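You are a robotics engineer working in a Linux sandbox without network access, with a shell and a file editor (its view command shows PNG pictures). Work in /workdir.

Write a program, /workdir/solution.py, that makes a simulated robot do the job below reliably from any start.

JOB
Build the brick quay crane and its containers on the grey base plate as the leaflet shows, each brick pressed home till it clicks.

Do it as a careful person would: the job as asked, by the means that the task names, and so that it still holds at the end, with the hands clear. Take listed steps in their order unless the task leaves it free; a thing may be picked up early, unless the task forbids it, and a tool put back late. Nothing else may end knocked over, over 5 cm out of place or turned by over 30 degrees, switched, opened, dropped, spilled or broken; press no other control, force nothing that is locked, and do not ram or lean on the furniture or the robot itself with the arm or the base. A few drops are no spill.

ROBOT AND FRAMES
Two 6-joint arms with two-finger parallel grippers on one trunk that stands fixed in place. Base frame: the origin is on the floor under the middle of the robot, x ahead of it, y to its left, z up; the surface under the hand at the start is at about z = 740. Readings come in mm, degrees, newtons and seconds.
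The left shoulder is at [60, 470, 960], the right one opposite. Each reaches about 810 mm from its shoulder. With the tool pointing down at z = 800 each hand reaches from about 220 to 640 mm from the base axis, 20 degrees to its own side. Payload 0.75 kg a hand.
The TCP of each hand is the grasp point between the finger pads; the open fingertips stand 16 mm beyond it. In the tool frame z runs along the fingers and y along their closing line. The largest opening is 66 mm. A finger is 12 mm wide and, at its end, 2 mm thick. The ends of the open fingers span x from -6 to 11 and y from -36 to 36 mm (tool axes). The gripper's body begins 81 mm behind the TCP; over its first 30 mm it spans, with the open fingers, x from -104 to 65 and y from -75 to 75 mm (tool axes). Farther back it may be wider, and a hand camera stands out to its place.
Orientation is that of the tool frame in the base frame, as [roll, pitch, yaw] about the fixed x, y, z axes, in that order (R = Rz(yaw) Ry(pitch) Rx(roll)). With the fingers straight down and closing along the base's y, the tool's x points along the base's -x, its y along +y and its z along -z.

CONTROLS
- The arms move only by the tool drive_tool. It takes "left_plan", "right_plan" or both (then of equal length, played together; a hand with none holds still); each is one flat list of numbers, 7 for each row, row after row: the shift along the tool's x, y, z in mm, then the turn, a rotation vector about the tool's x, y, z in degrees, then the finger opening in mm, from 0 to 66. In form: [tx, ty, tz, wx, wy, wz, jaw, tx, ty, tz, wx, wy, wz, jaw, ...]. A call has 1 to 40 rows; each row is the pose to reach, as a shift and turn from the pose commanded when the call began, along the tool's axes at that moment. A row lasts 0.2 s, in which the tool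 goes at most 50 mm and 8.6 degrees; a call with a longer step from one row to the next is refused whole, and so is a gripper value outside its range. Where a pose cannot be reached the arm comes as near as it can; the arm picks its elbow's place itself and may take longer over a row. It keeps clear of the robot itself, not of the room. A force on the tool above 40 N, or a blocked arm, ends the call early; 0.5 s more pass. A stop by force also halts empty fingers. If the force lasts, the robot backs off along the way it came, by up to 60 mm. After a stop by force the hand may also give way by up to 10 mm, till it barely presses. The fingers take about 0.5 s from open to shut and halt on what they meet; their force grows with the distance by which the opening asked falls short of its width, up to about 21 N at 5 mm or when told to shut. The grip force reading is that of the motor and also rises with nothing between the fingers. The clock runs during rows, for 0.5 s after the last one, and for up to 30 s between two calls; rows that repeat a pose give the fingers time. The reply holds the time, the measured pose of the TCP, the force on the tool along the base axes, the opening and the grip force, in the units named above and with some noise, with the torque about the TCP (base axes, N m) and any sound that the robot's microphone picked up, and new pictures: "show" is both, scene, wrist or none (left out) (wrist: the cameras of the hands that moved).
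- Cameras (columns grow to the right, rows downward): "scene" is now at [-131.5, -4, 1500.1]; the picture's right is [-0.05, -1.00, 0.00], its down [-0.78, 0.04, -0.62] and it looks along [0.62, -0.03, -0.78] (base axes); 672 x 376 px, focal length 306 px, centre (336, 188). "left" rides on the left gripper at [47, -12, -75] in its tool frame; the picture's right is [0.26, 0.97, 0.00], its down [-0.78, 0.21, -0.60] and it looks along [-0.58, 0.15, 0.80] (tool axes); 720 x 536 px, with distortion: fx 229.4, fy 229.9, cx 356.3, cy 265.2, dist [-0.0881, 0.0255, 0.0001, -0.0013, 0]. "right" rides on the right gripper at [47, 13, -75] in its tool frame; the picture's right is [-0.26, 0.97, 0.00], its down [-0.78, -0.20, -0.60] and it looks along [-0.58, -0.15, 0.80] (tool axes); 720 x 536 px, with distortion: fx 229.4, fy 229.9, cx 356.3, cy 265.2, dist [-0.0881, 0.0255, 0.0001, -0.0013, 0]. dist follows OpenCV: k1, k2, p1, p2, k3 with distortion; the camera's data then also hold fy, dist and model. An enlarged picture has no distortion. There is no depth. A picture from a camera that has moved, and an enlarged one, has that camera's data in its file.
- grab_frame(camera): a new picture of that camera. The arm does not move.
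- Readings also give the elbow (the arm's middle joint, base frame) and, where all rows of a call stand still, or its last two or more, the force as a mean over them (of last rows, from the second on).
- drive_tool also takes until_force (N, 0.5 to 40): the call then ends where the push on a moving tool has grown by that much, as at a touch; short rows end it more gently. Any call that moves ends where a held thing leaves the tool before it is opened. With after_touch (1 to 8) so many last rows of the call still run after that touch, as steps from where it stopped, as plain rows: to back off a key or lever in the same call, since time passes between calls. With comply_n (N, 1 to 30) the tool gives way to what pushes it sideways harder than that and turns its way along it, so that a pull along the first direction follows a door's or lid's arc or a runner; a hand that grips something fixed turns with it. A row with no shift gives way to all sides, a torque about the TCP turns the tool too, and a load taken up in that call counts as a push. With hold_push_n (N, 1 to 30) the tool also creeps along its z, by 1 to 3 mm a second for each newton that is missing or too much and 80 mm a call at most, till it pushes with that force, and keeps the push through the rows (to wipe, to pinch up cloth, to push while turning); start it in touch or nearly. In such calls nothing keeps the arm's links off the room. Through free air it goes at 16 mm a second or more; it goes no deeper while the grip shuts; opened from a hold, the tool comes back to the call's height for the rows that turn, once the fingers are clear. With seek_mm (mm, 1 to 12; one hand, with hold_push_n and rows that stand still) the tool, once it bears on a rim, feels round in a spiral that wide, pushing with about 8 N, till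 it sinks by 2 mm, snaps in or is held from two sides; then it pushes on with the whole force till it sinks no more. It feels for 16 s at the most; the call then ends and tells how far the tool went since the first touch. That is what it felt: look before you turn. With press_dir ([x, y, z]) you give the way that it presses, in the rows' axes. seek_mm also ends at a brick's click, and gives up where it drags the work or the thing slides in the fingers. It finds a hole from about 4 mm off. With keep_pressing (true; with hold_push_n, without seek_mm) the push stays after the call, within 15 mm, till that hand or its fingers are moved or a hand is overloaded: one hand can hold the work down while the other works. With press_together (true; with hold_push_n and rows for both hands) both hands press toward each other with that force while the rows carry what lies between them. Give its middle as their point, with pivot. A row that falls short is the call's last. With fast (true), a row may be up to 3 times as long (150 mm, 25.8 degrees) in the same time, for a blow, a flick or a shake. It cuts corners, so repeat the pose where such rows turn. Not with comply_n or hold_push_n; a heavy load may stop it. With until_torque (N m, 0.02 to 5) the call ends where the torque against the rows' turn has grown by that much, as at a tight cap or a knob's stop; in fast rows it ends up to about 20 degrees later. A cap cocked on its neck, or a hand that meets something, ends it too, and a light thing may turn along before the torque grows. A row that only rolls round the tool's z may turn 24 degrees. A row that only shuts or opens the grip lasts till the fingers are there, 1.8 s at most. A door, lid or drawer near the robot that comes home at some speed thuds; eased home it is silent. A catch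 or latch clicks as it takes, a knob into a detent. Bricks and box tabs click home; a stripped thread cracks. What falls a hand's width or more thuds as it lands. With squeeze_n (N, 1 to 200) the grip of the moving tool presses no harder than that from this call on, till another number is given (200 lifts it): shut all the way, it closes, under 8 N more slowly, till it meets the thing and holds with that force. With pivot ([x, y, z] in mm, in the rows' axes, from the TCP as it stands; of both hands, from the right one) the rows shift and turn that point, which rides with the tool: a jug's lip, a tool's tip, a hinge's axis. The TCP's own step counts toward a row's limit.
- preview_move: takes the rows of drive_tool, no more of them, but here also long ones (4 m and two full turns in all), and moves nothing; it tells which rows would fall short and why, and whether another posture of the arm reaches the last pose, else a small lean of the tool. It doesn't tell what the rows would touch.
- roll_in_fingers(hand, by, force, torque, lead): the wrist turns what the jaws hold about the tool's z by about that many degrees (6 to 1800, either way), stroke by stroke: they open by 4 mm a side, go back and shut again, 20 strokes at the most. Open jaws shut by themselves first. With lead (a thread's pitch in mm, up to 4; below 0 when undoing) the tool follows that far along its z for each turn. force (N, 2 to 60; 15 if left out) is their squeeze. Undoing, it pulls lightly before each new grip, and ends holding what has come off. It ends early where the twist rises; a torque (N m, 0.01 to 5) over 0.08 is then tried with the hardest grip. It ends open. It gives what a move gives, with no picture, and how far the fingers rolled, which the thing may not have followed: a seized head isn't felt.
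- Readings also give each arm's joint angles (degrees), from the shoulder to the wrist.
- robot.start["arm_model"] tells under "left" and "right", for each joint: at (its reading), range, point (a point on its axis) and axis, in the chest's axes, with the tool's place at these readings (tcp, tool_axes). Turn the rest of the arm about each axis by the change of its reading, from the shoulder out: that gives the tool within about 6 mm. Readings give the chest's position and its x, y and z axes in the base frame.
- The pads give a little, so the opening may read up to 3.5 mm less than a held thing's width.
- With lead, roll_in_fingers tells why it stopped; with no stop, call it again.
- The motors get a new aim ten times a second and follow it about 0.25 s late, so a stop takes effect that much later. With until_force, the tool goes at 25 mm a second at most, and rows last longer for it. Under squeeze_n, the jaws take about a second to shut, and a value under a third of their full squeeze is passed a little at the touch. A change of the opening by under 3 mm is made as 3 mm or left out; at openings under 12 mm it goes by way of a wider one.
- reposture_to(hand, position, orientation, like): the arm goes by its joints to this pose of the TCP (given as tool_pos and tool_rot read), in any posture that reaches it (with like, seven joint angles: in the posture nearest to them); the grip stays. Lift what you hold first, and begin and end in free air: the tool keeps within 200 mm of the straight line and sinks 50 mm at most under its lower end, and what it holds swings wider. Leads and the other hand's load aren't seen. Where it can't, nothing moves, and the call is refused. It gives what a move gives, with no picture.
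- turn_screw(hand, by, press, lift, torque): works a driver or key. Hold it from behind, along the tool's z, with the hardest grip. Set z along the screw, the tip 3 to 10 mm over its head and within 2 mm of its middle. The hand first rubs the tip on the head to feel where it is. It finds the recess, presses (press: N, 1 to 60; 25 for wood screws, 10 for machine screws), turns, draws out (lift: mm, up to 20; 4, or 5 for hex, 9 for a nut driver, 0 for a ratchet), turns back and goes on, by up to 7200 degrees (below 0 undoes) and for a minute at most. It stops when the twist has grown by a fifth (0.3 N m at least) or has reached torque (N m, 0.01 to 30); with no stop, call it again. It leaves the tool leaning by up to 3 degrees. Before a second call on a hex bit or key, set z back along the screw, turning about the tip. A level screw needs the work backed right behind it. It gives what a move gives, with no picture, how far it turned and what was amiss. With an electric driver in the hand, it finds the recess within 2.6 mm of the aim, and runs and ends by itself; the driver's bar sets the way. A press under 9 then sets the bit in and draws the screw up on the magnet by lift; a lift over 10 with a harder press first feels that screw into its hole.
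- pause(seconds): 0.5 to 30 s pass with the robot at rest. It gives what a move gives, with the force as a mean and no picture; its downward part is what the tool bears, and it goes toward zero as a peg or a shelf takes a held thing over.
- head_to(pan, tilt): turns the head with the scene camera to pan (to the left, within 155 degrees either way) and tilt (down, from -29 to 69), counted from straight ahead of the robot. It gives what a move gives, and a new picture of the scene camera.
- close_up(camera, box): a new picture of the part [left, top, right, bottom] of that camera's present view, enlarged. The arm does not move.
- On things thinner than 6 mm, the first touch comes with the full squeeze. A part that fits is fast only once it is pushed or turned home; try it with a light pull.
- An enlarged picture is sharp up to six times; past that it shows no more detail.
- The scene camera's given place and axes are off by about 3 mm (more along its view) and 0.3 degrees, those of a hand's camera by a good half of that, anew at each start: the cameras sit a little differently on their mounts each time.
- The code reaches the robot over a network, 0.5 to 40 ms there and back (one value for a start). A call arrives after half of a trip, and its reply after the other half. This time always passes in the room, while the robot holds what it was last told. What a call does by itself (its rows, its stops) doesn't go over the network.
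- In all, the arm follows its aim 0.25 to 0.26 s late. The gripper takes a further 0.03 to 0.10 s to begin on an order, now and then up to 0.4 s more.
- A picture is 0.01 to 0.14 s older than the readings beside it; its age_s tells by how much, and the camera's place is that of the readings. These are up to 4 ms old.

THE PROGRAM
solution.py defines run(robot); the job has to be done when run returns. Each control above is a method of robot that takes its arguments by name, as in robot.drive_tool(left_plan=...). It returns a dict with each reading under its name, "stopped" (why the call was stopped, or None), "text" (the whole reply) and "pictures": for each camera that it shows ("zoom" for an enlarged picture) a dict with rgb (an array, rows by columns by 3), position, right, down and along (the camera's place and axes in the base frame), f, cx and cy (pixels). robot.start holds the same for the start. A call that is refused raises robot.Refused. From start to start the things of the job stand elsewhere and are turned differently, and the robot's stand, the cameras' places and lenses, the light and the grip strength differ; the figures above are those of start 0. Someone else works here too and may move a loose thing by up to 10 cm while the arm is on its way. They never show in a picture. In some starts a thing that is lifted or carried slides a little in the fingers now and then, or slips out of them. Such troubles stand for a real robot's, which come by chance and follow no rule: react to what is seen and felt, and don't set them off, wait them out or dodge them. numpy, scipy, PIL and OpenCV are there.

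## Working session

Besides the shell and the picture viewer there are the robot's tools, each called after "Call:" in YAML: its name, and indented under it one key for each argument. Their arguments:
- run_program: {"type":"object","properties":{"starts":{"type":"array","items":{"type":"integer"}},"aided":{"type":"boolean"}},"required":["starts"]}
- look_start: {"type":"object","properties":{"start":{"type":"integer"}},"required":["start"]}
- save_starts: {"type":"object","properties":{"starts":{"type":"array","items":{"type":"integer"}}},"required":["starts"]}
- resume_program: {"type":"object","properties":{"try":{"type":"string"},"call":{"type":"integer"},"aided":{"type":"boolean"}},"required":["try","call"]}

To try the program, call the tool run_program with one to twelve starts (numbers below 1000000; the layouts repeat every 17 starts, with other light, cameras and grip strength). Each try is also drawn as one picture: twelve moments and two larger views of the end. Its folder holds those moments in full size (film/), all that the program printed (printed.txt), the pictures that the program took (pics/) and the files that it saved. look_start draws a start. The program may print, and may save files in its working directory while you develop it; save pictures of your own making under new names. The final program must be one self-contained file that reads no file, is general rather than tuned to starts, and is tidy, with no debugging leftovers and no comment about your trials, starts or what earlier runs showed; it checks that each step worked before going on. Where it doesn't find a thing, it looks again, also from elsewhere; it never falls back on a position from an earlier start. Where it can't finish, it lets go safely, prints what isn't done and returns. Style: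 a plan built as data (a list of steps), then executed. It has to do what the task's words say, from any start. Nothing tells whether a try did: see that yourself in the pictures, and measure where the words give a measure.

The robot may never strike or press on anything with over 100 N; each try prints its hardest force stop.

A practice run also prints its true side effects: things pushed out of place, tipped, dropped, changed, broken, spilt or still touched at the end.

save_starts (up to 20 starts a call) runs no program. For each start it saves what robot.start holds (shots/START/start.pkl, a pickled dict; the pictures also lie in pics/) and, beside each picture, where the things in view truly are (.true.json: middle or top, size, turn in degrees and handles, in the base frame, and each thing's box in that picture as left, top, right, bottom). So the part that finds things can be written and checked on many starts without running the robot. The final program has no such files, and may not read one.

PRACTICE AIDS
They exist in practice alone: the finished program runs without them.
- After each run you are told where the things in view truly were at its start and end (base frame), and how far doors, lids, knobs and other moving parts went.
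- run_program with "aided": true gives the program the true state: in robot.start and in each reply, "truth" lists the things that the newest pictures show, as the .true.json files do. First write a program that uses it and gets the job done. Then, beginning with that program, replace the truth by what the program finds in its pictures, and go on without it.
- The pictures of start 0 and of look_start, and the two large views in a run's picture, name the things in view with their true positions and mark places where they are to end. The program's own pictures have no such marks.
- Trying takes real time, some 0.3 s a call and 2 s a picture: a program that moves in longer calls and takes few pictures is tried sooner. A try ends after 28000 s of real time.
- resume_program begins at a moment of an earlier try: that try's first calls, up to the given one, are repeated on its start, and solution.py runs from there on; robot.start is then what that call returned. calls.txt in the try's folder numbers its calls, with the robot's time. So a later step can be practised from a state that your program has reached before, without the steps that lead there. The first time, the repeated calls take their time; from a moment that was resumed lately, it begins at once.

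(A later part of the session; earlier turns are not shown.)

View /tmp/a.png

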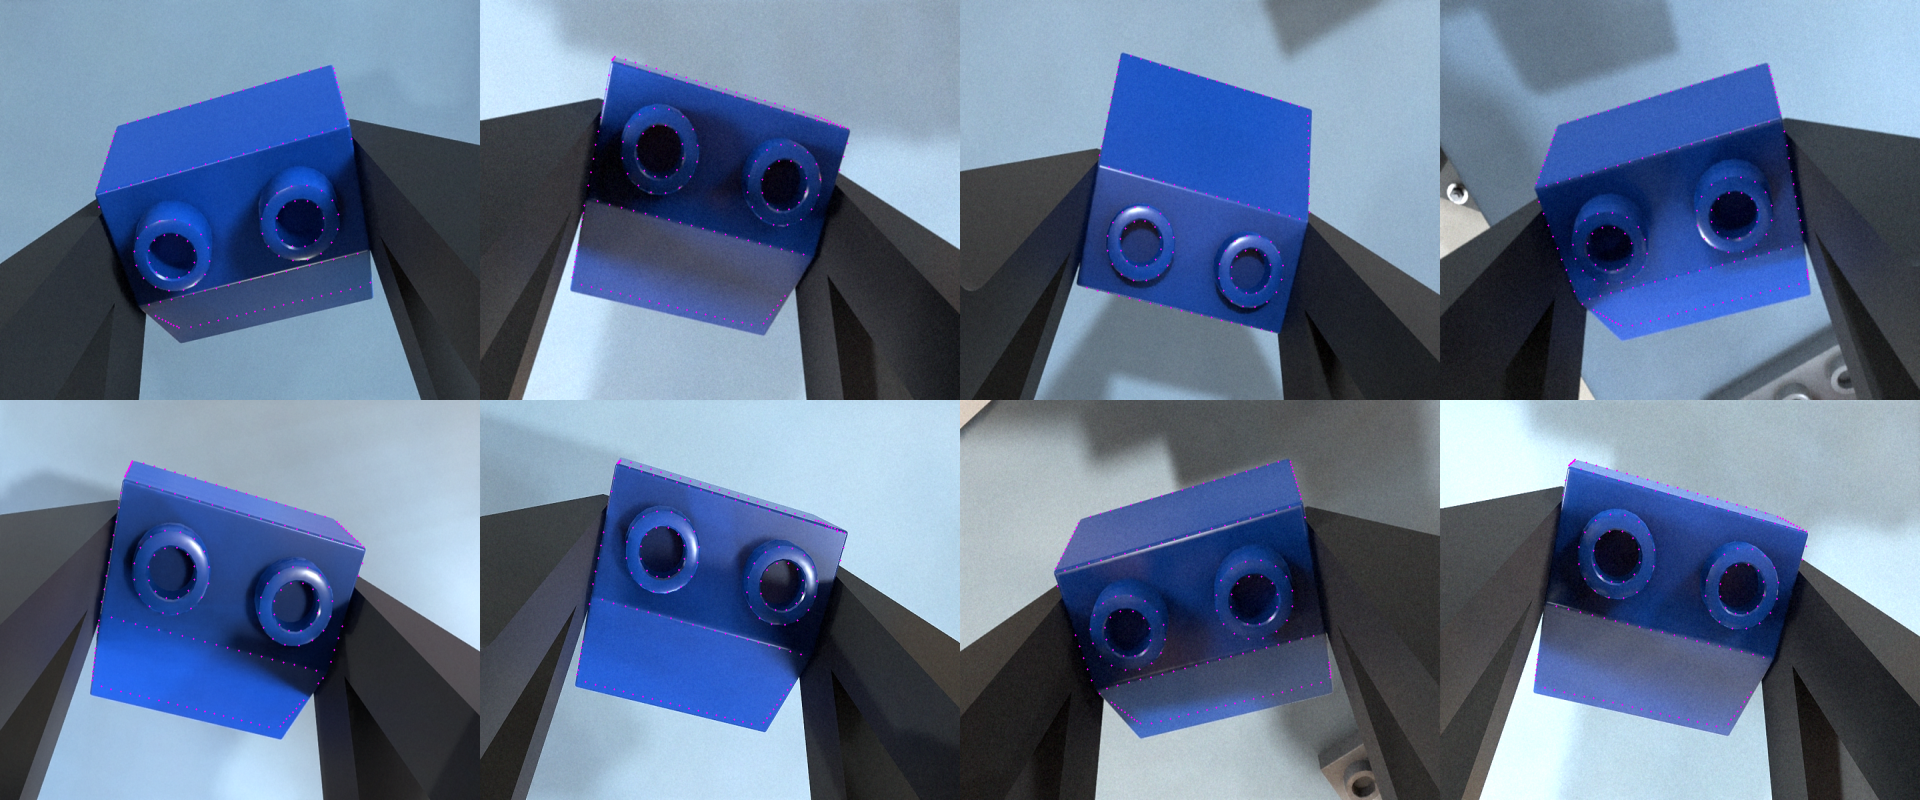

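```bash
cd /workdir && ls && wc -l src/*.py && cat dev/ed.py
```

```text
__pycache__
dev
pics
runs
shots
solution.py
src
src_v21
src_v22
src_v23
src_v24
start0
   72 src/00_head.py
  237 src/10_geometry.py
  184 src/20_fit.py
  275 src/30_survey.py
  251 src/40_arm.py
  175 src/50_hand.py
  206 src/60_planner.py
  413 src/70_builder.py
 1813 total
def sub(f,a,b,n=1):
    s=open(f).read(); assert s.count(a)==n,(f,a,s.count(a)); open(f,'w').write(s.replace(a,b))
def between(f,a,b,new):
    s=open(f).read(); assert s.count(a)==1,(f,a,s.count(a)); i=s.index(a); j=s.index(b,i); open(f,'w').write(s[:i]+new+s[j:])
HD,G,F,S,A,H,P,B=('/workdir/src/'+n+'.py' for n in ('00_head','10_geometry','20_fit','30_survey','40_arm','50_hand','60_planner','70_builder')); T='/workdir/dev/trace.py'
```

```bash
cd /workdir && cat src/00_head.py src/10_geometry.py
```

```text
"""Builds the brick quay crane of the leaflet on the grey base plate.

The head camera finds the base plate and the loose parts.  Either hand builds; a part that it cannot take well is
first moved to a better place on the table.  The hand's camera measures the held part against the studs below it,
by fitting edge models to enlarged pictures, so the arm's own errors drop out.  A part counts as built when it has
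clicked.  Units are mm, degrees and newtons; a pose is a 4 x 4 matrix.
"""
from collections import namedtuple
from contextlib import suppress
from functools import cached_property, lru_cache
from itertools import combinations, product

import cv2
import numpy as np
from scipy.optimize import linear_sum_assignment
from scipy.spatial import ConvexHull, QhullError
from scipy.spatial.transform import Rotation

# -------------------------------------------------------------------------------- the plan

PITCH, BRICK, PLATE = 16.0, 19.2, 6.4
PLAY = 0.25                                     # a body is this much smaller than its cells, on each side
STUD_HEIGHT, STUD_RADIUS, BORE_RADIUS = 4.0, 4.62, 2.85
SLOPE_LIP = 3.4

Kind = namedtuple("Kind", "colour form length width height")
KINDS = {
    "base plate": Kind("grey", "box", 12, 6, PLATE),
    "red 2x4": Kind("red", "box", 4, 2, BRICK),
    "blue 2x4": Kind("blue", "box", 4, 2, BRICK),
    "green 2x4": Kind("green", "box", 4, 2, BRICK),
    "white 2x3": Kind("white", "box", 3, 2, BRICK),
    "black 2x2": Kind("black", "box", 2, 2, BRICK),
    "yellow 2x2": Kind("yellow", "box", 2, 2, BRICK),
    "blue 2x2": Kind("blue", "box", 2, 2, BRICK),
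    "red 2x2": Kind("red", "box", 2, 2, BRICK),
    "clear 2x2": Kind("clear", "box", 2, 2, BRICK),
    "yellow beam": Kind("yellow", "box", 10, 2, PLATE),
    "white roof": Kind("white", "box", 2, 2, PLATE),
    "blue slope": Kind("blue", "slope", 2, 2, BRICK),
    "black drum": Kind("black", "round", 2, 2, BRICK),
    "black bollard": Kind("black", "round", 1, 1, BRICK),
    "orange lamp": Kind("orange", "round", 1, 1, BRICK),
}

# Columns count from the left and rows from the front of the leaflet's view from above; both name a part's
# first stud.  The level is the height of its foot over the base plate's face.
Step = namedtuple("Step", "panel kind column row level")
BEAM_TOP = 3 * BRICK + PLATE
PLAN = [
    Step(2, "red 2x4", 1, 0, 0),
    Step(2, "blue 2x4", 7, 0, 0),
    Step(2, "black bollard", 11, 4, 0),
    Step(3, "black 2x2", 1, 4, 0),
    Step(3, "black 2x2", 7, 4, 0),
    Step(4, "green 2x4", 2, 0, BRICK),
    Step(4, "white 2x3", 7, 0, BRICK),
    Step(5, "yellow 2x2", 1, 4, BRICK),
    Step(5, "yellow 2x2", 7, 4, BRICK),
    Step(6, "yellow 2x2", 1, 4, 2 * BRICK),
    Step(6, "yellow 2x2", 7, 4, 2 * BRICK),
    Step(7, "yellow beam", 1, 4, 3 * BRICK),
    Step(8, "blue 2x2", 1, 4, BEAM_TOP),
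    Step(8, "red 2x2", 4, 4, BEAM_TOP),
    Step(8, "clear 2x2", 7, 4, BEAM_TOP),
    Step(9, "white roof", 7, 4, BEAM_TOP + BRICK),
    Step(9, "blue slope", 1, 4, BEAM_TOP + BRICK),
    Step(10, "black drum", 4, 4, BEAM_TOP + BRICK),
    Step(10, "orange lamp", 7, 4, BEAM_TOP + BRICK + PLATE),
]


# -------------------------------------------------------------------------------- poses

def pose(position=(0, 0, 0), rotation=np.eye(3)):
    matrix = np.eye(4)
    matrix[:3, :3], matrix[:3, 3] = rotation, position
    return matrix


def turn(x=0.0, y=0.0, z=0.0):
    """The rotation matrix of a rotation vector."""
    return Rotation.from_rotvec([x, y, z], degrees=True).as_matrix()


def rotvec(matrix):
    return Rotation.from_matrix(matrix[:3, :3]).as_rotvec(degrees=True)


def inverse(matrix):
    rotation = matrix[:3, :3].T
    return pose(-rotation @ matrix[:3, 3], rotation)


def apply(matrix, points):
    return np.asarray(points, float) @ matrix[:3, :3].T + matrix[:3, 3]


def raised(matrix, height):
    return pose([0, 0, height]) @ matrix


def offset_of(matrix):
    """A pose as six numbers: its shift and its rotation vector."""
    return np.r_[matrix[:3, 3], rotvec(matrix)]


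def offset(x=0.0, y=0.0, z=0.0, rx=0.0, ry=0.0, rz=0.0):
    return pose([x, y, z], turn(rx, ry, rz))


def yaw_of(matrix):
    return np.degrees(np.arctan2(matrix[1, 0], matrix[0, 0]))


def norm(vectors):
    return np.linalg.norm(vectors, axis=-1)


def either_way(limit, step):
    """Whole steps from about -limit to about limit."""
    count = int(limit / step + 0.5)
    return np.arange(-count, count + 1) * step


def ring(count):
    """Level unit vectors, evenly round."""
    angles = np.arange(count) * 2 * np.pi / count
    return np.c_[np.cos(angles), np.sin(angles), np.zeros(count)]


# -------------------------------------------------------------------------------- shapes

UP = np.array([0.0, 0.0, 1.0])


class Shape:
    """A rigid body made of convex blocks and upright cylinders, with points along its edges.

    A row of `edges` holds a point, the edge's direction there and, on a stud's rim, the normal of the wall.
    """

    def __init__(self):
        self.blocks, self.cylinders, self.barrels, self.hulls = [], [], [], []
        self.edges = np.zeros((0, 9))

    @property
    def length(self):
        return np.ptp(self.hulls[0][:, 0])

    def add_edge(self, points, directions, walls=(0, 0, 0)):
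        columns = np.broadcast_arrays(points, directions, walls)
        self.edges = np.vstack([self.edges, np.hstack(columns)])

    def add_block(self, corners):
        corners = np.array(corners, float)
        faces = np.unique(ConvexHull(corners).equations.round(6), axis=0)
        self.blocks.append(faces)
        self.hulls.append(corners)
        on_face = np.abs(corners @ faces[:, :3].T + faces[:, 3]) < 1e-3
        for i, j in combinations(range(len(corners)), 2):
            if (on_face[i] & on_face[j]).sum() == 2:
                span = corners[j] - corners[i]
                shares = np.linspace(0, 1, int(norm(span) / 1.6) + 2)[1:-1, None]
                self.add_edge(corners[i] + shares * span, span / norm(span))

    def add_barrel(self, foot, radius, height):
        self.cylinders.append([*foot, radius, height])
        self.barrels.append((foot, radius, height))
        out = ring(int(radius * 5))
        self.hulls.append(np.vstack([foot + radius * out, foot + radius * out + height * UP]))
        for level in (0, height):
            self.add_edge(foot + radius * out + level * UP, np.cross(UP, out))

    def add_stud(self, foot):
        self.cylinders.append([*foot, STUD_RADIUS, STUD_HEIGHT])
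        for radius, count, side in ((STUD_RADIUS, 16, 1), (BORE_RADIUS, 12, -1)):
            out = ring(count)
            self.add_edge(foot + radius * out + STUD_HEIGHT * UP, np.cross(UP, out), side * out)

    def add_part(self, name, foot):
        kind = KINDS[name]
        x, y = half_size(name) - PLAY
        if kind.form == "round":
            self.add_barrel(foot, x, kind.height)
        else:
            section = [(-x, 0), (x, 0), (x, kind.height)]
            section += [(0, kind.height), (-x, SLOPE_LIP)] if kind.form == "slope" else [(-x, kind.height)]
            self.add_block([foot + (along, across, up) for along, up in section for across in (-y, y)])
        for column, row in product(range(kind.form == "slope", kind.length), range(kind.width)):
            self.add_stud(foot + np.r_[(np.array([column, row]) + 0.5) * PITCH - half_size(name), kind.height])

    def edges_from(self, eye):
        """The edges, together with the outlines that round bodies show to this eye."""
        rows = [self.edges]
        for foot, radius, height in self.barrels:
            towards = (eye - foot) * (1, 1, 0)
            angle = np.degrees(np.arccos(min(1.0, radius / norm(towards))))
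            for side, level in product((-1, 1), np.arange(1, height - 0.5, 1.2)):
                point = foot + turn(z=side * angle) @ towards * radius / norm(towards) + level * UP
                rows.append([np.r_[point, UP, 0, 0, 0]])
        return np.vstack(rows)

    def hides(self, eye, points, margin=-0.02):
        """Which of the points the body, grown by the margin, hides from the eye."""
        rays = points - eye
        hidden = np.zeros(len(points), bool)
        for faces in self.blocks:
            rate = rays @ faces[:, :3].T + 1e-12
            crossing = (margin - faces[:, :3] @ eye - faces[:, 3]) / rate
            enters, leaves = np.where(rate < 0, crossing, 0).max(1), np.where(rate > 0, crossing, 1).min(1)
            hidden |= enters < leaves
        if self.cylinders:
            x, y, z, radius, height = np.array(self.cylinders, np.float32).T
            centres, flat = np.array([x - eye[0], y - eye[1]], np.float32), rays[:, :2].astype(np.float32)
            square = (flat ** 2).sum(1, keepdims=True) + 1e-6
            nearest = flat @ centres / square
            spread = nearest ** 2 - ((centres ** 2).sum(0) - (radius + margin) ** 2) / square
            ray, hit = np.nonzero(spread > 0)
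            nearest, spread = nearest[ray, hit], np.sqrt(spread[ray, hit])
            levels = (np.array([z[hit] - margin, z[hit] + height[hit] + margin]) - eye[2]) / (rays[ray, 2] + 1e-9)
            enters, leaves = np.maximum(nearest - spread, levels.min(0)), np.minimum(nearest + spread, levels.max(0))
            hidden[ray[enters < np.minimum(leaves, 1)]] = True
        return hidden


def half_size(name):
    return np.array([KINDS[name].length, KINDS[name].width]) * PITCH / 2


def is_flat(name):
    return KINDS[name].height == PLATE


def is_narrow(name):
    """Whether a part is too small for a picture to tell its distance and its turn."""
    return KINDS[name].width == 1


def symmetry(name):
    """The least turn about the upright that leaves a part looking the same; any will do for a round single stud."""
    kind = KINDS[name]
    return 360 if kind.form == "slope" else 180 if kind.length > kind.width else 90 if kind.length > 1 else 15


def seat_of(step):
    """Where the middle of a step's foot belongs, in the frame of the base plate's foot."""
    corner = np.array([step.column, step.row]) * PITCH - half_size("base plate")
    return np.r_[corner + half_size(step.kind), PLATE + step.level]


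def cells_of(step):
    kind = KINDS[step.kind]
    return set(product(range(step.column, step.column + kind.length), range(step.row, step.row + kind.width)))


def studs_under(step):
    """The studs that hold a step's part, in the frame of its foot."""
    below = [cells_of(other) for other in PLAN if abs(other.level + KINDS[other.kind].height - step.level) < 0.1]
    cells = np.array(sorted(cells_of(step) & set().union(*below) if below else cells_of(step)))
    return np.c_[(cells - (step.column, step.row) + 0.5) * PITCH - half_size(step.kind), np.zeros(len(cells))]


@lru_cache(maxsize=None)
def shape_of(name, built=()):
    """A part with its foot at the origin; the base plate comes with the steps that are built on it."""
    shape = Shape()
    shape.add_part(name, np.zeros(3))
    for step in built:
        shape.add_part(step.kind, seat_of(step))
    return shape


# Cuts through a finger, in the tool frame: z, least x, greatest x, thickness.
FINGER_CUTS = ((16, -1.9, 8.25, 1.5), (-14, -12.7, 13.5, 17.3), (-31, -18.8, 16.5, 27), (-52, -26, 30, 27),
               (-70, -22, 25, 25))
PAD_X, TIP_Z = 3.1, 16.0
RECESS = 0.103                                  # how steeply a finger's inner face draws back from its tip
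TIP = np.array([PAD_X, 0.0, TIP_Z])
BODY_POINTS = np.array([
    *product((-22, 18), np.linspace(-76, 76, 7), (-72, -96)),               # the fingers' rail
    *product((-38, 0, 30), (-30, 0, 30), (-92, -145, -200)),                # the motor and the wrist
    *product((-110, -85, -60), (-26, 0, 26), (-93, -133)),                  # the bracket
    *product((38, 68), (-28, 0, 28), (-67, -92)),                           # the camera
])


@lru_cache(maxsize=None)
def finger_shape(gap, cuts=FINGER_CUTS):
    """The two fingers in the tool frame."""
    shape = Shape()
    for side, pair in product((-1, 1), zip(cuts, cuts[1:])):
        shape.add_block([(x, side * (gap / 2 + y), z) for z, *xs, thick in pair for x in xs
                         for y in (RECESS * (TIP_Z - z), thick)])
    shape.edges = shape.edges[shape.edges[:, 2] > cuts[-1][0] + 1]
    return shape


@lru_cache(maxsize=None)
def hand_points(gap, margin):
    """Points on the fingers and the gripper's body, grown sideways by the margin."""
    points = []
    for z in (16, 11, 5, -2, -14, -31, -52):
        low, high, thick = (np.interp(z, *np.array(FINGER_CUTS)[::-1, [0, k]].T) for k in (1, 2, 3))
        points += [(x, side * (gap / 2 + y), z) for x in (low - margin, PAD_X, high + margin)
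                   for side in (-1, 1) for y in (0, thick + margin)]
    return np.vstack([points, BODY_POINTS + 1.5 * margin * np.sign(BODY_POINTS) * (1, 1, 0)])
```

```bash
cd /workdir && cat src/70_builder.py
```

```text
# -------------------------------------------------------------------------------- building

HEAD_VIEWS = ((-6, 52), (-18, 54), (8, 50))
ON_STUDS = 3.9                                  # a part that rests on the studs' tops is this high over its seat
ALIGNED = 0.55                                  # the studs surely take a part from this far off
PULL = 12.0                                     # a part is tried by lifting it this far
NUDGES = np.vstack([np.zeros((2, 3)), 0.6 * ring(4)])
TAPS, CARRIES, ATTEMPTS = 12, 10, 7


def forces_for(name):
    """How hard a held part is pressed; any harder and it would slide in the fingers."""
    return (10, 15) if is_narrow(name) else (12, 20) if KINDS[name].length == 2 or is_flat(name) else (12, 20, 26)


def push_spots(steps):
    """Where fingers can push on these parts, over each group of studs that holds one."""
    for k, step in enumerate(steps):
        kind, studs = KINDS[step.kind], studs_under(step)
        for group in [studs] if kind.length <= 4 else [studs[:4], studs[-4:], studs]:
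            spot = seat_of(step) + group.mean(0) + (6 * (kind.form == "slope"), 0, kind.height + 1.5)
            if all((np.abs(spot - seat_of(other))[:2] > half_size(other.kind)).any() for other in steps[k + 1:]):
                yield spot


class Builder:
    """Knows what lies where, and carries the steps out."""

    def __init__(self, robot):
        self.rig = Rig(robot)
        self.hands = [Hand(self.rig, side) for side in ("left", "right")]
        self.at_work = list(self.hands)
        self.plate, self.built, self.loose = None, (), []
        self.bare_ground = Ground(np.zeros(MAP_SIZE, np.float32), np.zeros(MAP_SIZE, bool))
        self.pressed = False                    # whether the next step's part may be stuck on its studs

    @property
    def on_plate(self):
        """The steps whose parts stand on the base plate, whether they are home or not."""
        return tuple(PLAN[:len(self.built) + (self.pressed and not any(hand.load for hand in self.hands))])

    def ground(self, without=None, before=None):
        """All that stands on the table, now or when a later step is due."""
        parts = [part for part in self.loose if part is not without]
        if self.plate is not None:
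            steps = PLAN[:PLAN.index(before)] if before else self.on_plate
            parts += [Part("base plate", self.plate)]
            parts += [Part(step.kind, self.plate @ pose(seat_of(step))) for step in steps]
        return self.bare_ground.with_parts(parts)

    def things(self):
        plate = shape_of("base plate", self.on_plate), standing(self.plate)
        return [plate] + [(shape_of(part.name), part.pose) for part in self.loose]

    def forget(self, part):
        self.loose = [other for other in self.loose if other is not part]

    # ------------------------------------------------------------------ getting about

    def travel(self, hand, goal):
        self.park(but=hand)
        self.at_work = [hand]
        hand.move(*plan_way(hand, hand.drawn_in(goal), self.ground()))

    def park(self, but=None):
        for hand in [hand for hand in self.at_work if hand is not but]:
            hand.move(*plan_way(hand, offset(330, hand.shoulder[1], TABLE + 350) @ DOWN, self.ground()))
            self.at_work.remove(hand)

    # ------------------------------------------------------------------ looking

    def survey(self):
        """Finds the base plate and the loose parts with the head, which turns further while any is missing."""
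        self.park()
        names = [step.kind for step in PLAN[len(self.built) + self.pressed:]]
        for hand in self.hands:
            if hand.load:
                names.remove(hand.load.name)
        findings = []
        for pan, tilt in HEAD_VIEWS:
            survey = Survey(self.rig.head_picture(pan, tilt))
            plate = survey.find_plate(self.on_plate, self.plate)
            if plate is not None:
                parts = survey.find_parts(names) if names else []
                findings.append((plate, parts + survey.hidden_parts(names, parts, self.loose), survey.ground()))
                if len(findings[-1][1]) == len(names):
                    break
        if not findings:
            raise Trouble("the base plate is not to be seen")
        self.plate, self.loose, self.bare_ground = max(findings, key=lambda finding: len(finding[1]))
        if not self.built and self.plate[1, 0] > 0:
            self.plate = self.plate @ offset(rz=180)        # the leaflet's front is the side toward the robot

    def search(self, name):
        """Looks for a part with the hands' cameras, first behind the crane, where the head cannot see."""
        for spot in [self.plate[:2, 3] + (80, 0), *product((300, 430, 560), (-350, -120, 120, 350))]:
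            hand = min(self.hands, key=lambda hand: norm(spot - hand.shoulder[:2]))
            self.calibrate(hand)
            hand.jaw = 66.0
            self.travel(hand, offset(*spot, TABLE + 200) @ DOWN)
            picture = hand.look()
            picture.pose = hand.camera(picture)
            survey = Survey(picture)
            for shape, at in self.things() + [(finger_shape(66, FINGER_CUTS[:3]), hand.pose)]:
                survey.set_aside(shape, at)
            found = survey.find_parts([name])
            if found:
                self.loose += found
                return
        raise Trouble(f"no {name} is to be seen")

    def calibrate(self, hand):
        """Shows the hand's camera the base plate and some of the parts from four sides, unless it has seen them."""
        if hand.calibrated:
            return
        hand.jaw, pictures, ground = 66.0, [], self.ground().grown(CLEARANCE)
        spots = np.array([at[:2, 3] for _, at in self.things()])
        costs = norm(spots - hand.shoulder[:2]) / 100 - 2 * (np.arange(len(spots)) == 0)
        for yaw in np.sign(hand.shoulder[1]) * np.array([0, 40, -50, -120]):
            views = np.array([hand.drawn_in(offset(*spot, TABLE + 115, rz=yaw) @ DOWN, 560) for spot in spots])
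            best = np.argmin(costs + tool_costs(hand, views, 66, ground))
            costs += 3 * (norm(spots - spots[best]) < 70)
            self.travel(hand, views[best])
            pictures.append(hand.look())
        hand.calibrate(pictures, self.things())

    def find_part(self, hand, part, expected, reach):
        """The part's pose as this hand sees it.  A part that is not there is forgotten."""
        fit = hand.locate(hand.look(), shape_of(part.name), standing(expected, part.pose[2, 3]), reach)
        if fit.score < least_score(part.name):
            self.forget(part)
            raise Trouble(f"the {part.name} is not where it was")
        part.pose[:] = standing(fit.pose, part.pose[2, 3])
        return pose(fit.pose[:3, 3], expected[:3, :3]) if is_narrow(part.name) else fit.pose

    def find_plate(self, hand, reaches=(8,)):
        """Takes the base plate to be where this hand sees it, and gives the picture and the fit's score.

        A plate that has been moved is left to the head, since the hand may see neither of its ends.
        """
        shape, picture = shape_of("base plate", self.on_plate), hand.look()
        for reach in reaches:
            fit = hand.locate(picture, shape, standing(self.plate), reach)
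            if fit.score > least_score("base plate") and norm((fit.pose - self.plate)[:2, 3]) < PITCH / 2:
                self.plate = fit.pose
                return picture, fit.score
        raise Trouble("the base plate is not where it was")

    def compare(self, hand, step, seat):
        """How far beside its stud the held part's worst socket is, and how high the sockets are over the seat."""
        if not hand.measure_load() or hand.overhang > 2:
            raise Trouble(f"the {step.kind} sits badly in the fingers")
        shifts = apply(inverse(self.plate @ seat) @ hand.pose @ hand.load.pose, studs_under(step)) - studs_under(step)
        return norm(shifts[:, :2]).max(), shifts[:, 2].mean()

    def off_seat(self, hand, step):
        """How far from its seat the hand sees the step's part.  Seen aslant, one that stands too high seems aside."""
        picture, _ = self.find_plate(hand)
        plate = inverse(hand.camera(picture)) @ self.plate
        seat, screens = plate @ pose(seat_of(step)), hand.screens() + [(shape_of("base plate", self.built), plate)]
        fits = [fit_shape(picture, shape_of(step.kind), seat @ offset(z=z), screens, slack=(3, 3, 0.05, 0.1, 0.1, 1))
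                for z in (0, ON_STUDS - 1)]
        fit = max(fits, key=lambda fit: fit.score)
        return norm((fit.pose - seat)[:3, 3]) if fit.score > least_score(step.kind) - 0.05 else np.inf

    # ------------------------------------------------------------------ handling

    def pick(self, part, carry):
        """Takes the part, unless it is seen to stand so that the carry has to be planned anew."""
        hand, grasp, flat = carry.hand, carry.grasp, is_flat(part.name)
        hand.jaw = carry.opening
        self.travel(hand, raised(carry.source @ grasp, HOVER))
        seen = self.find_part(hand, part, carry.source, 10)
        moved = offset_of(inverse(carry.source) @ seen)
        if norm(moved[:2]) > 6 or abs(moved[5]) > 8 or hand.spare(seen @ grasp) < 0:
            return False
        for allowed in (1.5, 2.0, 2.5, 3.0):
            hand.descend(seen @ grasp, (allowed - 0.5) * flat)
            seen = self.find_part(hand, part, seen, 3)
            along, across, above = apply(inverse(seen) @ hand.pose, TIP) - apply(grasp, TIP)
            hand.make_up_for(seen @ grasp, flat and above < 2)
            if max(abs(along), abs(across) / 2, abs(above) * (1.4 if flat else 0.7)) < allowed:
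                break
        else:
            raise Trouble(f"the fingers do not get down beside the {part.name}")
        ways = hand.grip(Part(part.name, seen))
        self.forget(part)
        hand.rise(HOVER)
        hand.measure_load(ways)
        return True

    def put_down(self, hand, opening, places):
        name, grasp = hand.load.name, inverse(hand.load.pose)
        opening = min(max(opening, round(hand.gap) + 12), 66)
        _, place = best_place(hand, name, grasp, opening, places, self.ground())
        self.travel(hand, raised(place @ grasp, HOVER))
        hand.measure_load()
        place = raised(place, max(hand.overhang, 0))
        for beyond in (1.0, 2.5, 4.0):
            hand.descend(place @ inverse(hand.load.pose), beyond)
            landed = hand.pose @ hand.load.pose
            if landed[2, 3] < place[2, 3] + 1.5 * beyond:
                break
        else:
            raise Trouble(f"something lies where the {name} was to be put down")
        hand.release(opening)
        self.loose.append(Part(name, standing(landed)))
        hand.rise(HOVER)

    def tap(self, hand, step, seat, beyond):
        """Brings the held part down to the studs' tops and compares it with its seat."""
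        tool = seat @ offset(z=ON_STUDS) @ inverse(hand.load.pose)
        hand.descend(self.plate @ tool, beyond)
        self.find_plate(hand, (2, 8))
        hand.make_up_for(self.plate @ tool, beyond > 0)
        return self.compare(hand, step, seat)

    def felt_seat(self, hand, step, seat):
        """The seat, shifted by what the camera errs in a narrow part's distance.  That is felt on the stud's rim."""
        _, above = self.tap(hand, step, seat @ offset(y=3), 2.7)
        sight = apply(seat, 10 * UP) - (inverse(self.plate) @ hand.pose @ hand.mount)[:3, 3]
        return pose((above - ON_STUDS) * sight / sight[2]) @ seat

    def set_on_studs(self, hand, step, seat):
        """Sets the held part lightly on its studs, as often as it takes to meet them.  Gives its height then.

        A first descent in free air tells where the arm comes to rest.
        """
        self.tap(hand, step, seat @ offset(z=4), 0)
        aim, felt_with = seat, pose()
        for allowed in ALIGNED + 0.025 * np.arange(TAPS):
            if self.rig.clicked:
                return 0.0
            if is_narrow(step.kind) and norm((hand.load.pose - felt_with)[:3, 3]) > 0.5:
                aim, felt_with = self.felt_seat(hand, step, seat), hand.load.pose
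            aside, above = self.tap(hand, step, aim, 1.5)
            if above < ON_STUDS + 2.5 and aside < allowed or self.plate[2, 3] > TABLE + 2:
                return above
        raise Trouble(f"the {step.kind} does not come to rest over its studs")

    def has_caught(self, hand, step, seat, height):
        """Whether a part that was pressed from this height is seen to have sunk, or holds in a light pull."""
        _, score = self.find_plate(hand, (2, 8))
        aside, above = self.compare(hand, step, seat)
        if aside < 1 and above < min(height, ON_STUDS + 0.5) - 0.9 and not is_narrow(step.kind):
            return True
        tool, plate = hand.pose, self.plate
        hand.rise(PULL)
        with suppress(Trouble):
            if self.find_plate(hand)[1] > 0.8 * score and self.plate[2, 3] < TABLE + 2:
                return False
        self.plate = plate
        hand.move(tool, pace=2.5)
        return True

    def fit_on(self, hand, step, seat):
        """Presses the held part on, till it clicks or has at least caught on its studs, and lets go of it."""
        self.travel(hand, raised(self.plate @ seat, 35) @ inverse(hand.load.pose))
        self.find_plate(hand)
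        self.compare(hand, step, seat)
        self.rig.clicks = min(self.rig.clicks, 0)
        for nudge in NUDGES:
            height = self.set_on_studs(hand, step, seat @ pose(nudge))
            self.pressed = True
            hand.press_home(apply(hand.load.pose, studs_under(step).mean(0)), forces_for(step.kind))
            if self.rig.clicked or self.has_caught(hand, step, seat, height):
                break
            self.pressed = False
        else:
            raise Trouble(f"the {step.kind} does not go onto its studs")
        hand.release(opening_for(step.kind) - 4)
        hand.rise(45)

    def point_at(self, spot, shift=np.zeros(3)):
        """Brings shut fingers over a spot.  Gives the hand and its pose on the spot, in the base plate's frame."""
        hand, tool = best_poke(self.hands, self.plate, spot, self.ground(), shift)
        self.calibrate(hand)
        hand.jaw = 0.0
        self.travel(hand, raised(tool, 35))
        return hand, inverse(self.plate) @ tool

    def push_home(self, step):
        """Pushes on a part, harder and harder, till it clicks; and on all the others, as one may have come loose."""
        for effort, spot in [*product((2, 3), push_spots([step])), *product((3,), push_spots(self.on_plate)),
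                             *product((4,), push_spots([step]))]:
            hand, tool = self.point_at(spot)
            if self.off_seat(hand, step) > ON_STUDS + 2 and norm((spot - seat_of(step))[:2]) < PITCH:
                return False
            hand.descend(self.plate @ tool, 1.0)
            hand.press_home(TIP, (14, 21, 27, 33)[:effort])
            hand.rise(40)
            if self.rig.clicked:
                return True
        return self.off_seat(hand, step) < 0.5

    def settle(self, step):
        """A part that was pressed on is built once it is home; if it won't go home, it is a loose part again."""
        if self.rig.clicked or self.push_home(step):
            self.built += (step,)
        else:
            self.loose.append(Part(step.kind, raised(self.plate @ pose(seat_of(step)), ON_STUDS)))
        self.pressed, self.rig.clicks = False, 0

    def draw_plate_in(self, step):
        """Slides the base plate nearer if the hands cannot reach the step's seat."""
        shift = plate_shift(self.hands, PLAN[PLAN.index(step):], self.plate, self.bare_ground, self.loose)
        if shift.any():
            hand, tool = self.point_at(PLATE * UP, shift)
            self.find_plate(hand)
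            hand.descend(self.plate @ tool, 1.0)
            hand.drag(shift)
            hand.rise(HOVER)
            self.plate = pose(shift) @ self.plate
            self.survey()

    # ------------------------------------------------------------------ the steps

    def carry_aside(self, step, chosen):
        """A part that this step would wall in, if there is one, and the carry that takes it away."""
        def pick_cost(part, before):
            return min(loose_picks(hand, part, self.ground(part, before))[0].cost for hand in self.hands)

        later = PLAN[PLAN.index(step) + 1:]
        for part in self.loose:
            due = [other for other in later if other.kind == part.name]
            if due and part is not chosen and norm((part.pose - self.plate @ pose(seat_of(step)))[:2, 3]) < 150:
                cost = pick_cost(part, later[0])
                if cost > 2.5 and cost > pick_cost(part, step) + 0.5:
                    grounds = self.ground(part), self.ground(part, due[-1])
                    carry = best_relay(self.hands, due[-1], part, self.plate, *grounds)
                    if carry.cost < np.inf:
                        return part, carry
        return None

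    def choose_carry(self, step):
        if all(part.name != step.kind for part in self.loose):
            self.search(step.kind)
        options = [(part, next_carry(self.hands, step, part, self.plate, self.ground(part)))
                   for part in self.loose if part.name == step.kind]
        part, carry = min(options, key=lambda option: (option[0].pose[2, 3] == TABLE, option[1].cost
                                                       + norm((option[0].pose - self.plate)[:2, 3]) / 300))
        if carry.cost == np.inf:
            raise Trouble(f"the {step.kind} is out of reach")
        return self.carry_aside(step, part) or (part, carry)

    def make_carry(self, part, carry, step):
        if not carry.hand.calibrated:
            self.calibrate(carry.hand)
        elif self.pick(part, carry):
            if carry.seat is None:
                self.put_down(carry.hand, carry.opening, carry.places)
            else:
                self.fit_on(carry.hand, step, carry.seat)

    def build(self, step):
        self.draw_plate_in(step)
        for _ in range(CARRIES):
            if not self.pressed:
                self.make_carry(*self.choose_carry(step), step)
            if self.pressed:
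                self.settle(step)
            if step in self.built:
                return
        raise Trouble(f"no good way is found for the {step.kind}")

    def empty_hands(self):
        for hand in self.hands:
            if hand.load:
                poses = free_places(hand.load.name, self.ground(), self.hands, self.plate)
                self.put_down(hand, opening_for(hand.load.name), Places(poses, np.zeros(len(poses))))

    def recover(self):
        """Gets the hands clear and empty, and looks at everything anew."""
        self.pressed |= self.rig.clicked
        for hand in self.at_work:
            if hand.load and (self.pressed or hand.gap < 8):
                hand.release(opening_for(hand.load.name) - 4)
            hand.rise(40)
        self.survey()
        self.empty_hands()

    def carry_out(self, step):
        for hand in self.hands:
            hand.shunned = []
        for attempt in range(ATTEMPTS):
            try:
                if attempt or self.plate is None:
                    self.recover()
                self.build(step)
                return True
            except TROUBLES as trouble:
                print(f"panel {step.panel}, {step.kind}: {trouble}")
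                for hand in self.at_work:
                    hand.shunned.append(hand.pose)
                    hand.calibrated &= attempt % 2 == 0
        return False

    def finish(self):
        """Leaves the hands empty and clear, however far the work has got."""
        for action in (self.recover, self.empty_hands, self.park):
            with suppress(*TROUBLES):
                action()


def run(robot):
    builder = Builder(robot)
    for step in PLAN:
        if not builder.carry_out(step):
            break
    builder.finish()
    left = PLAN[len(builder.built):]
    if left:
        print("not done:", ", ".join(f"{step.kind} (panel {step.panel})" for step in left))
```

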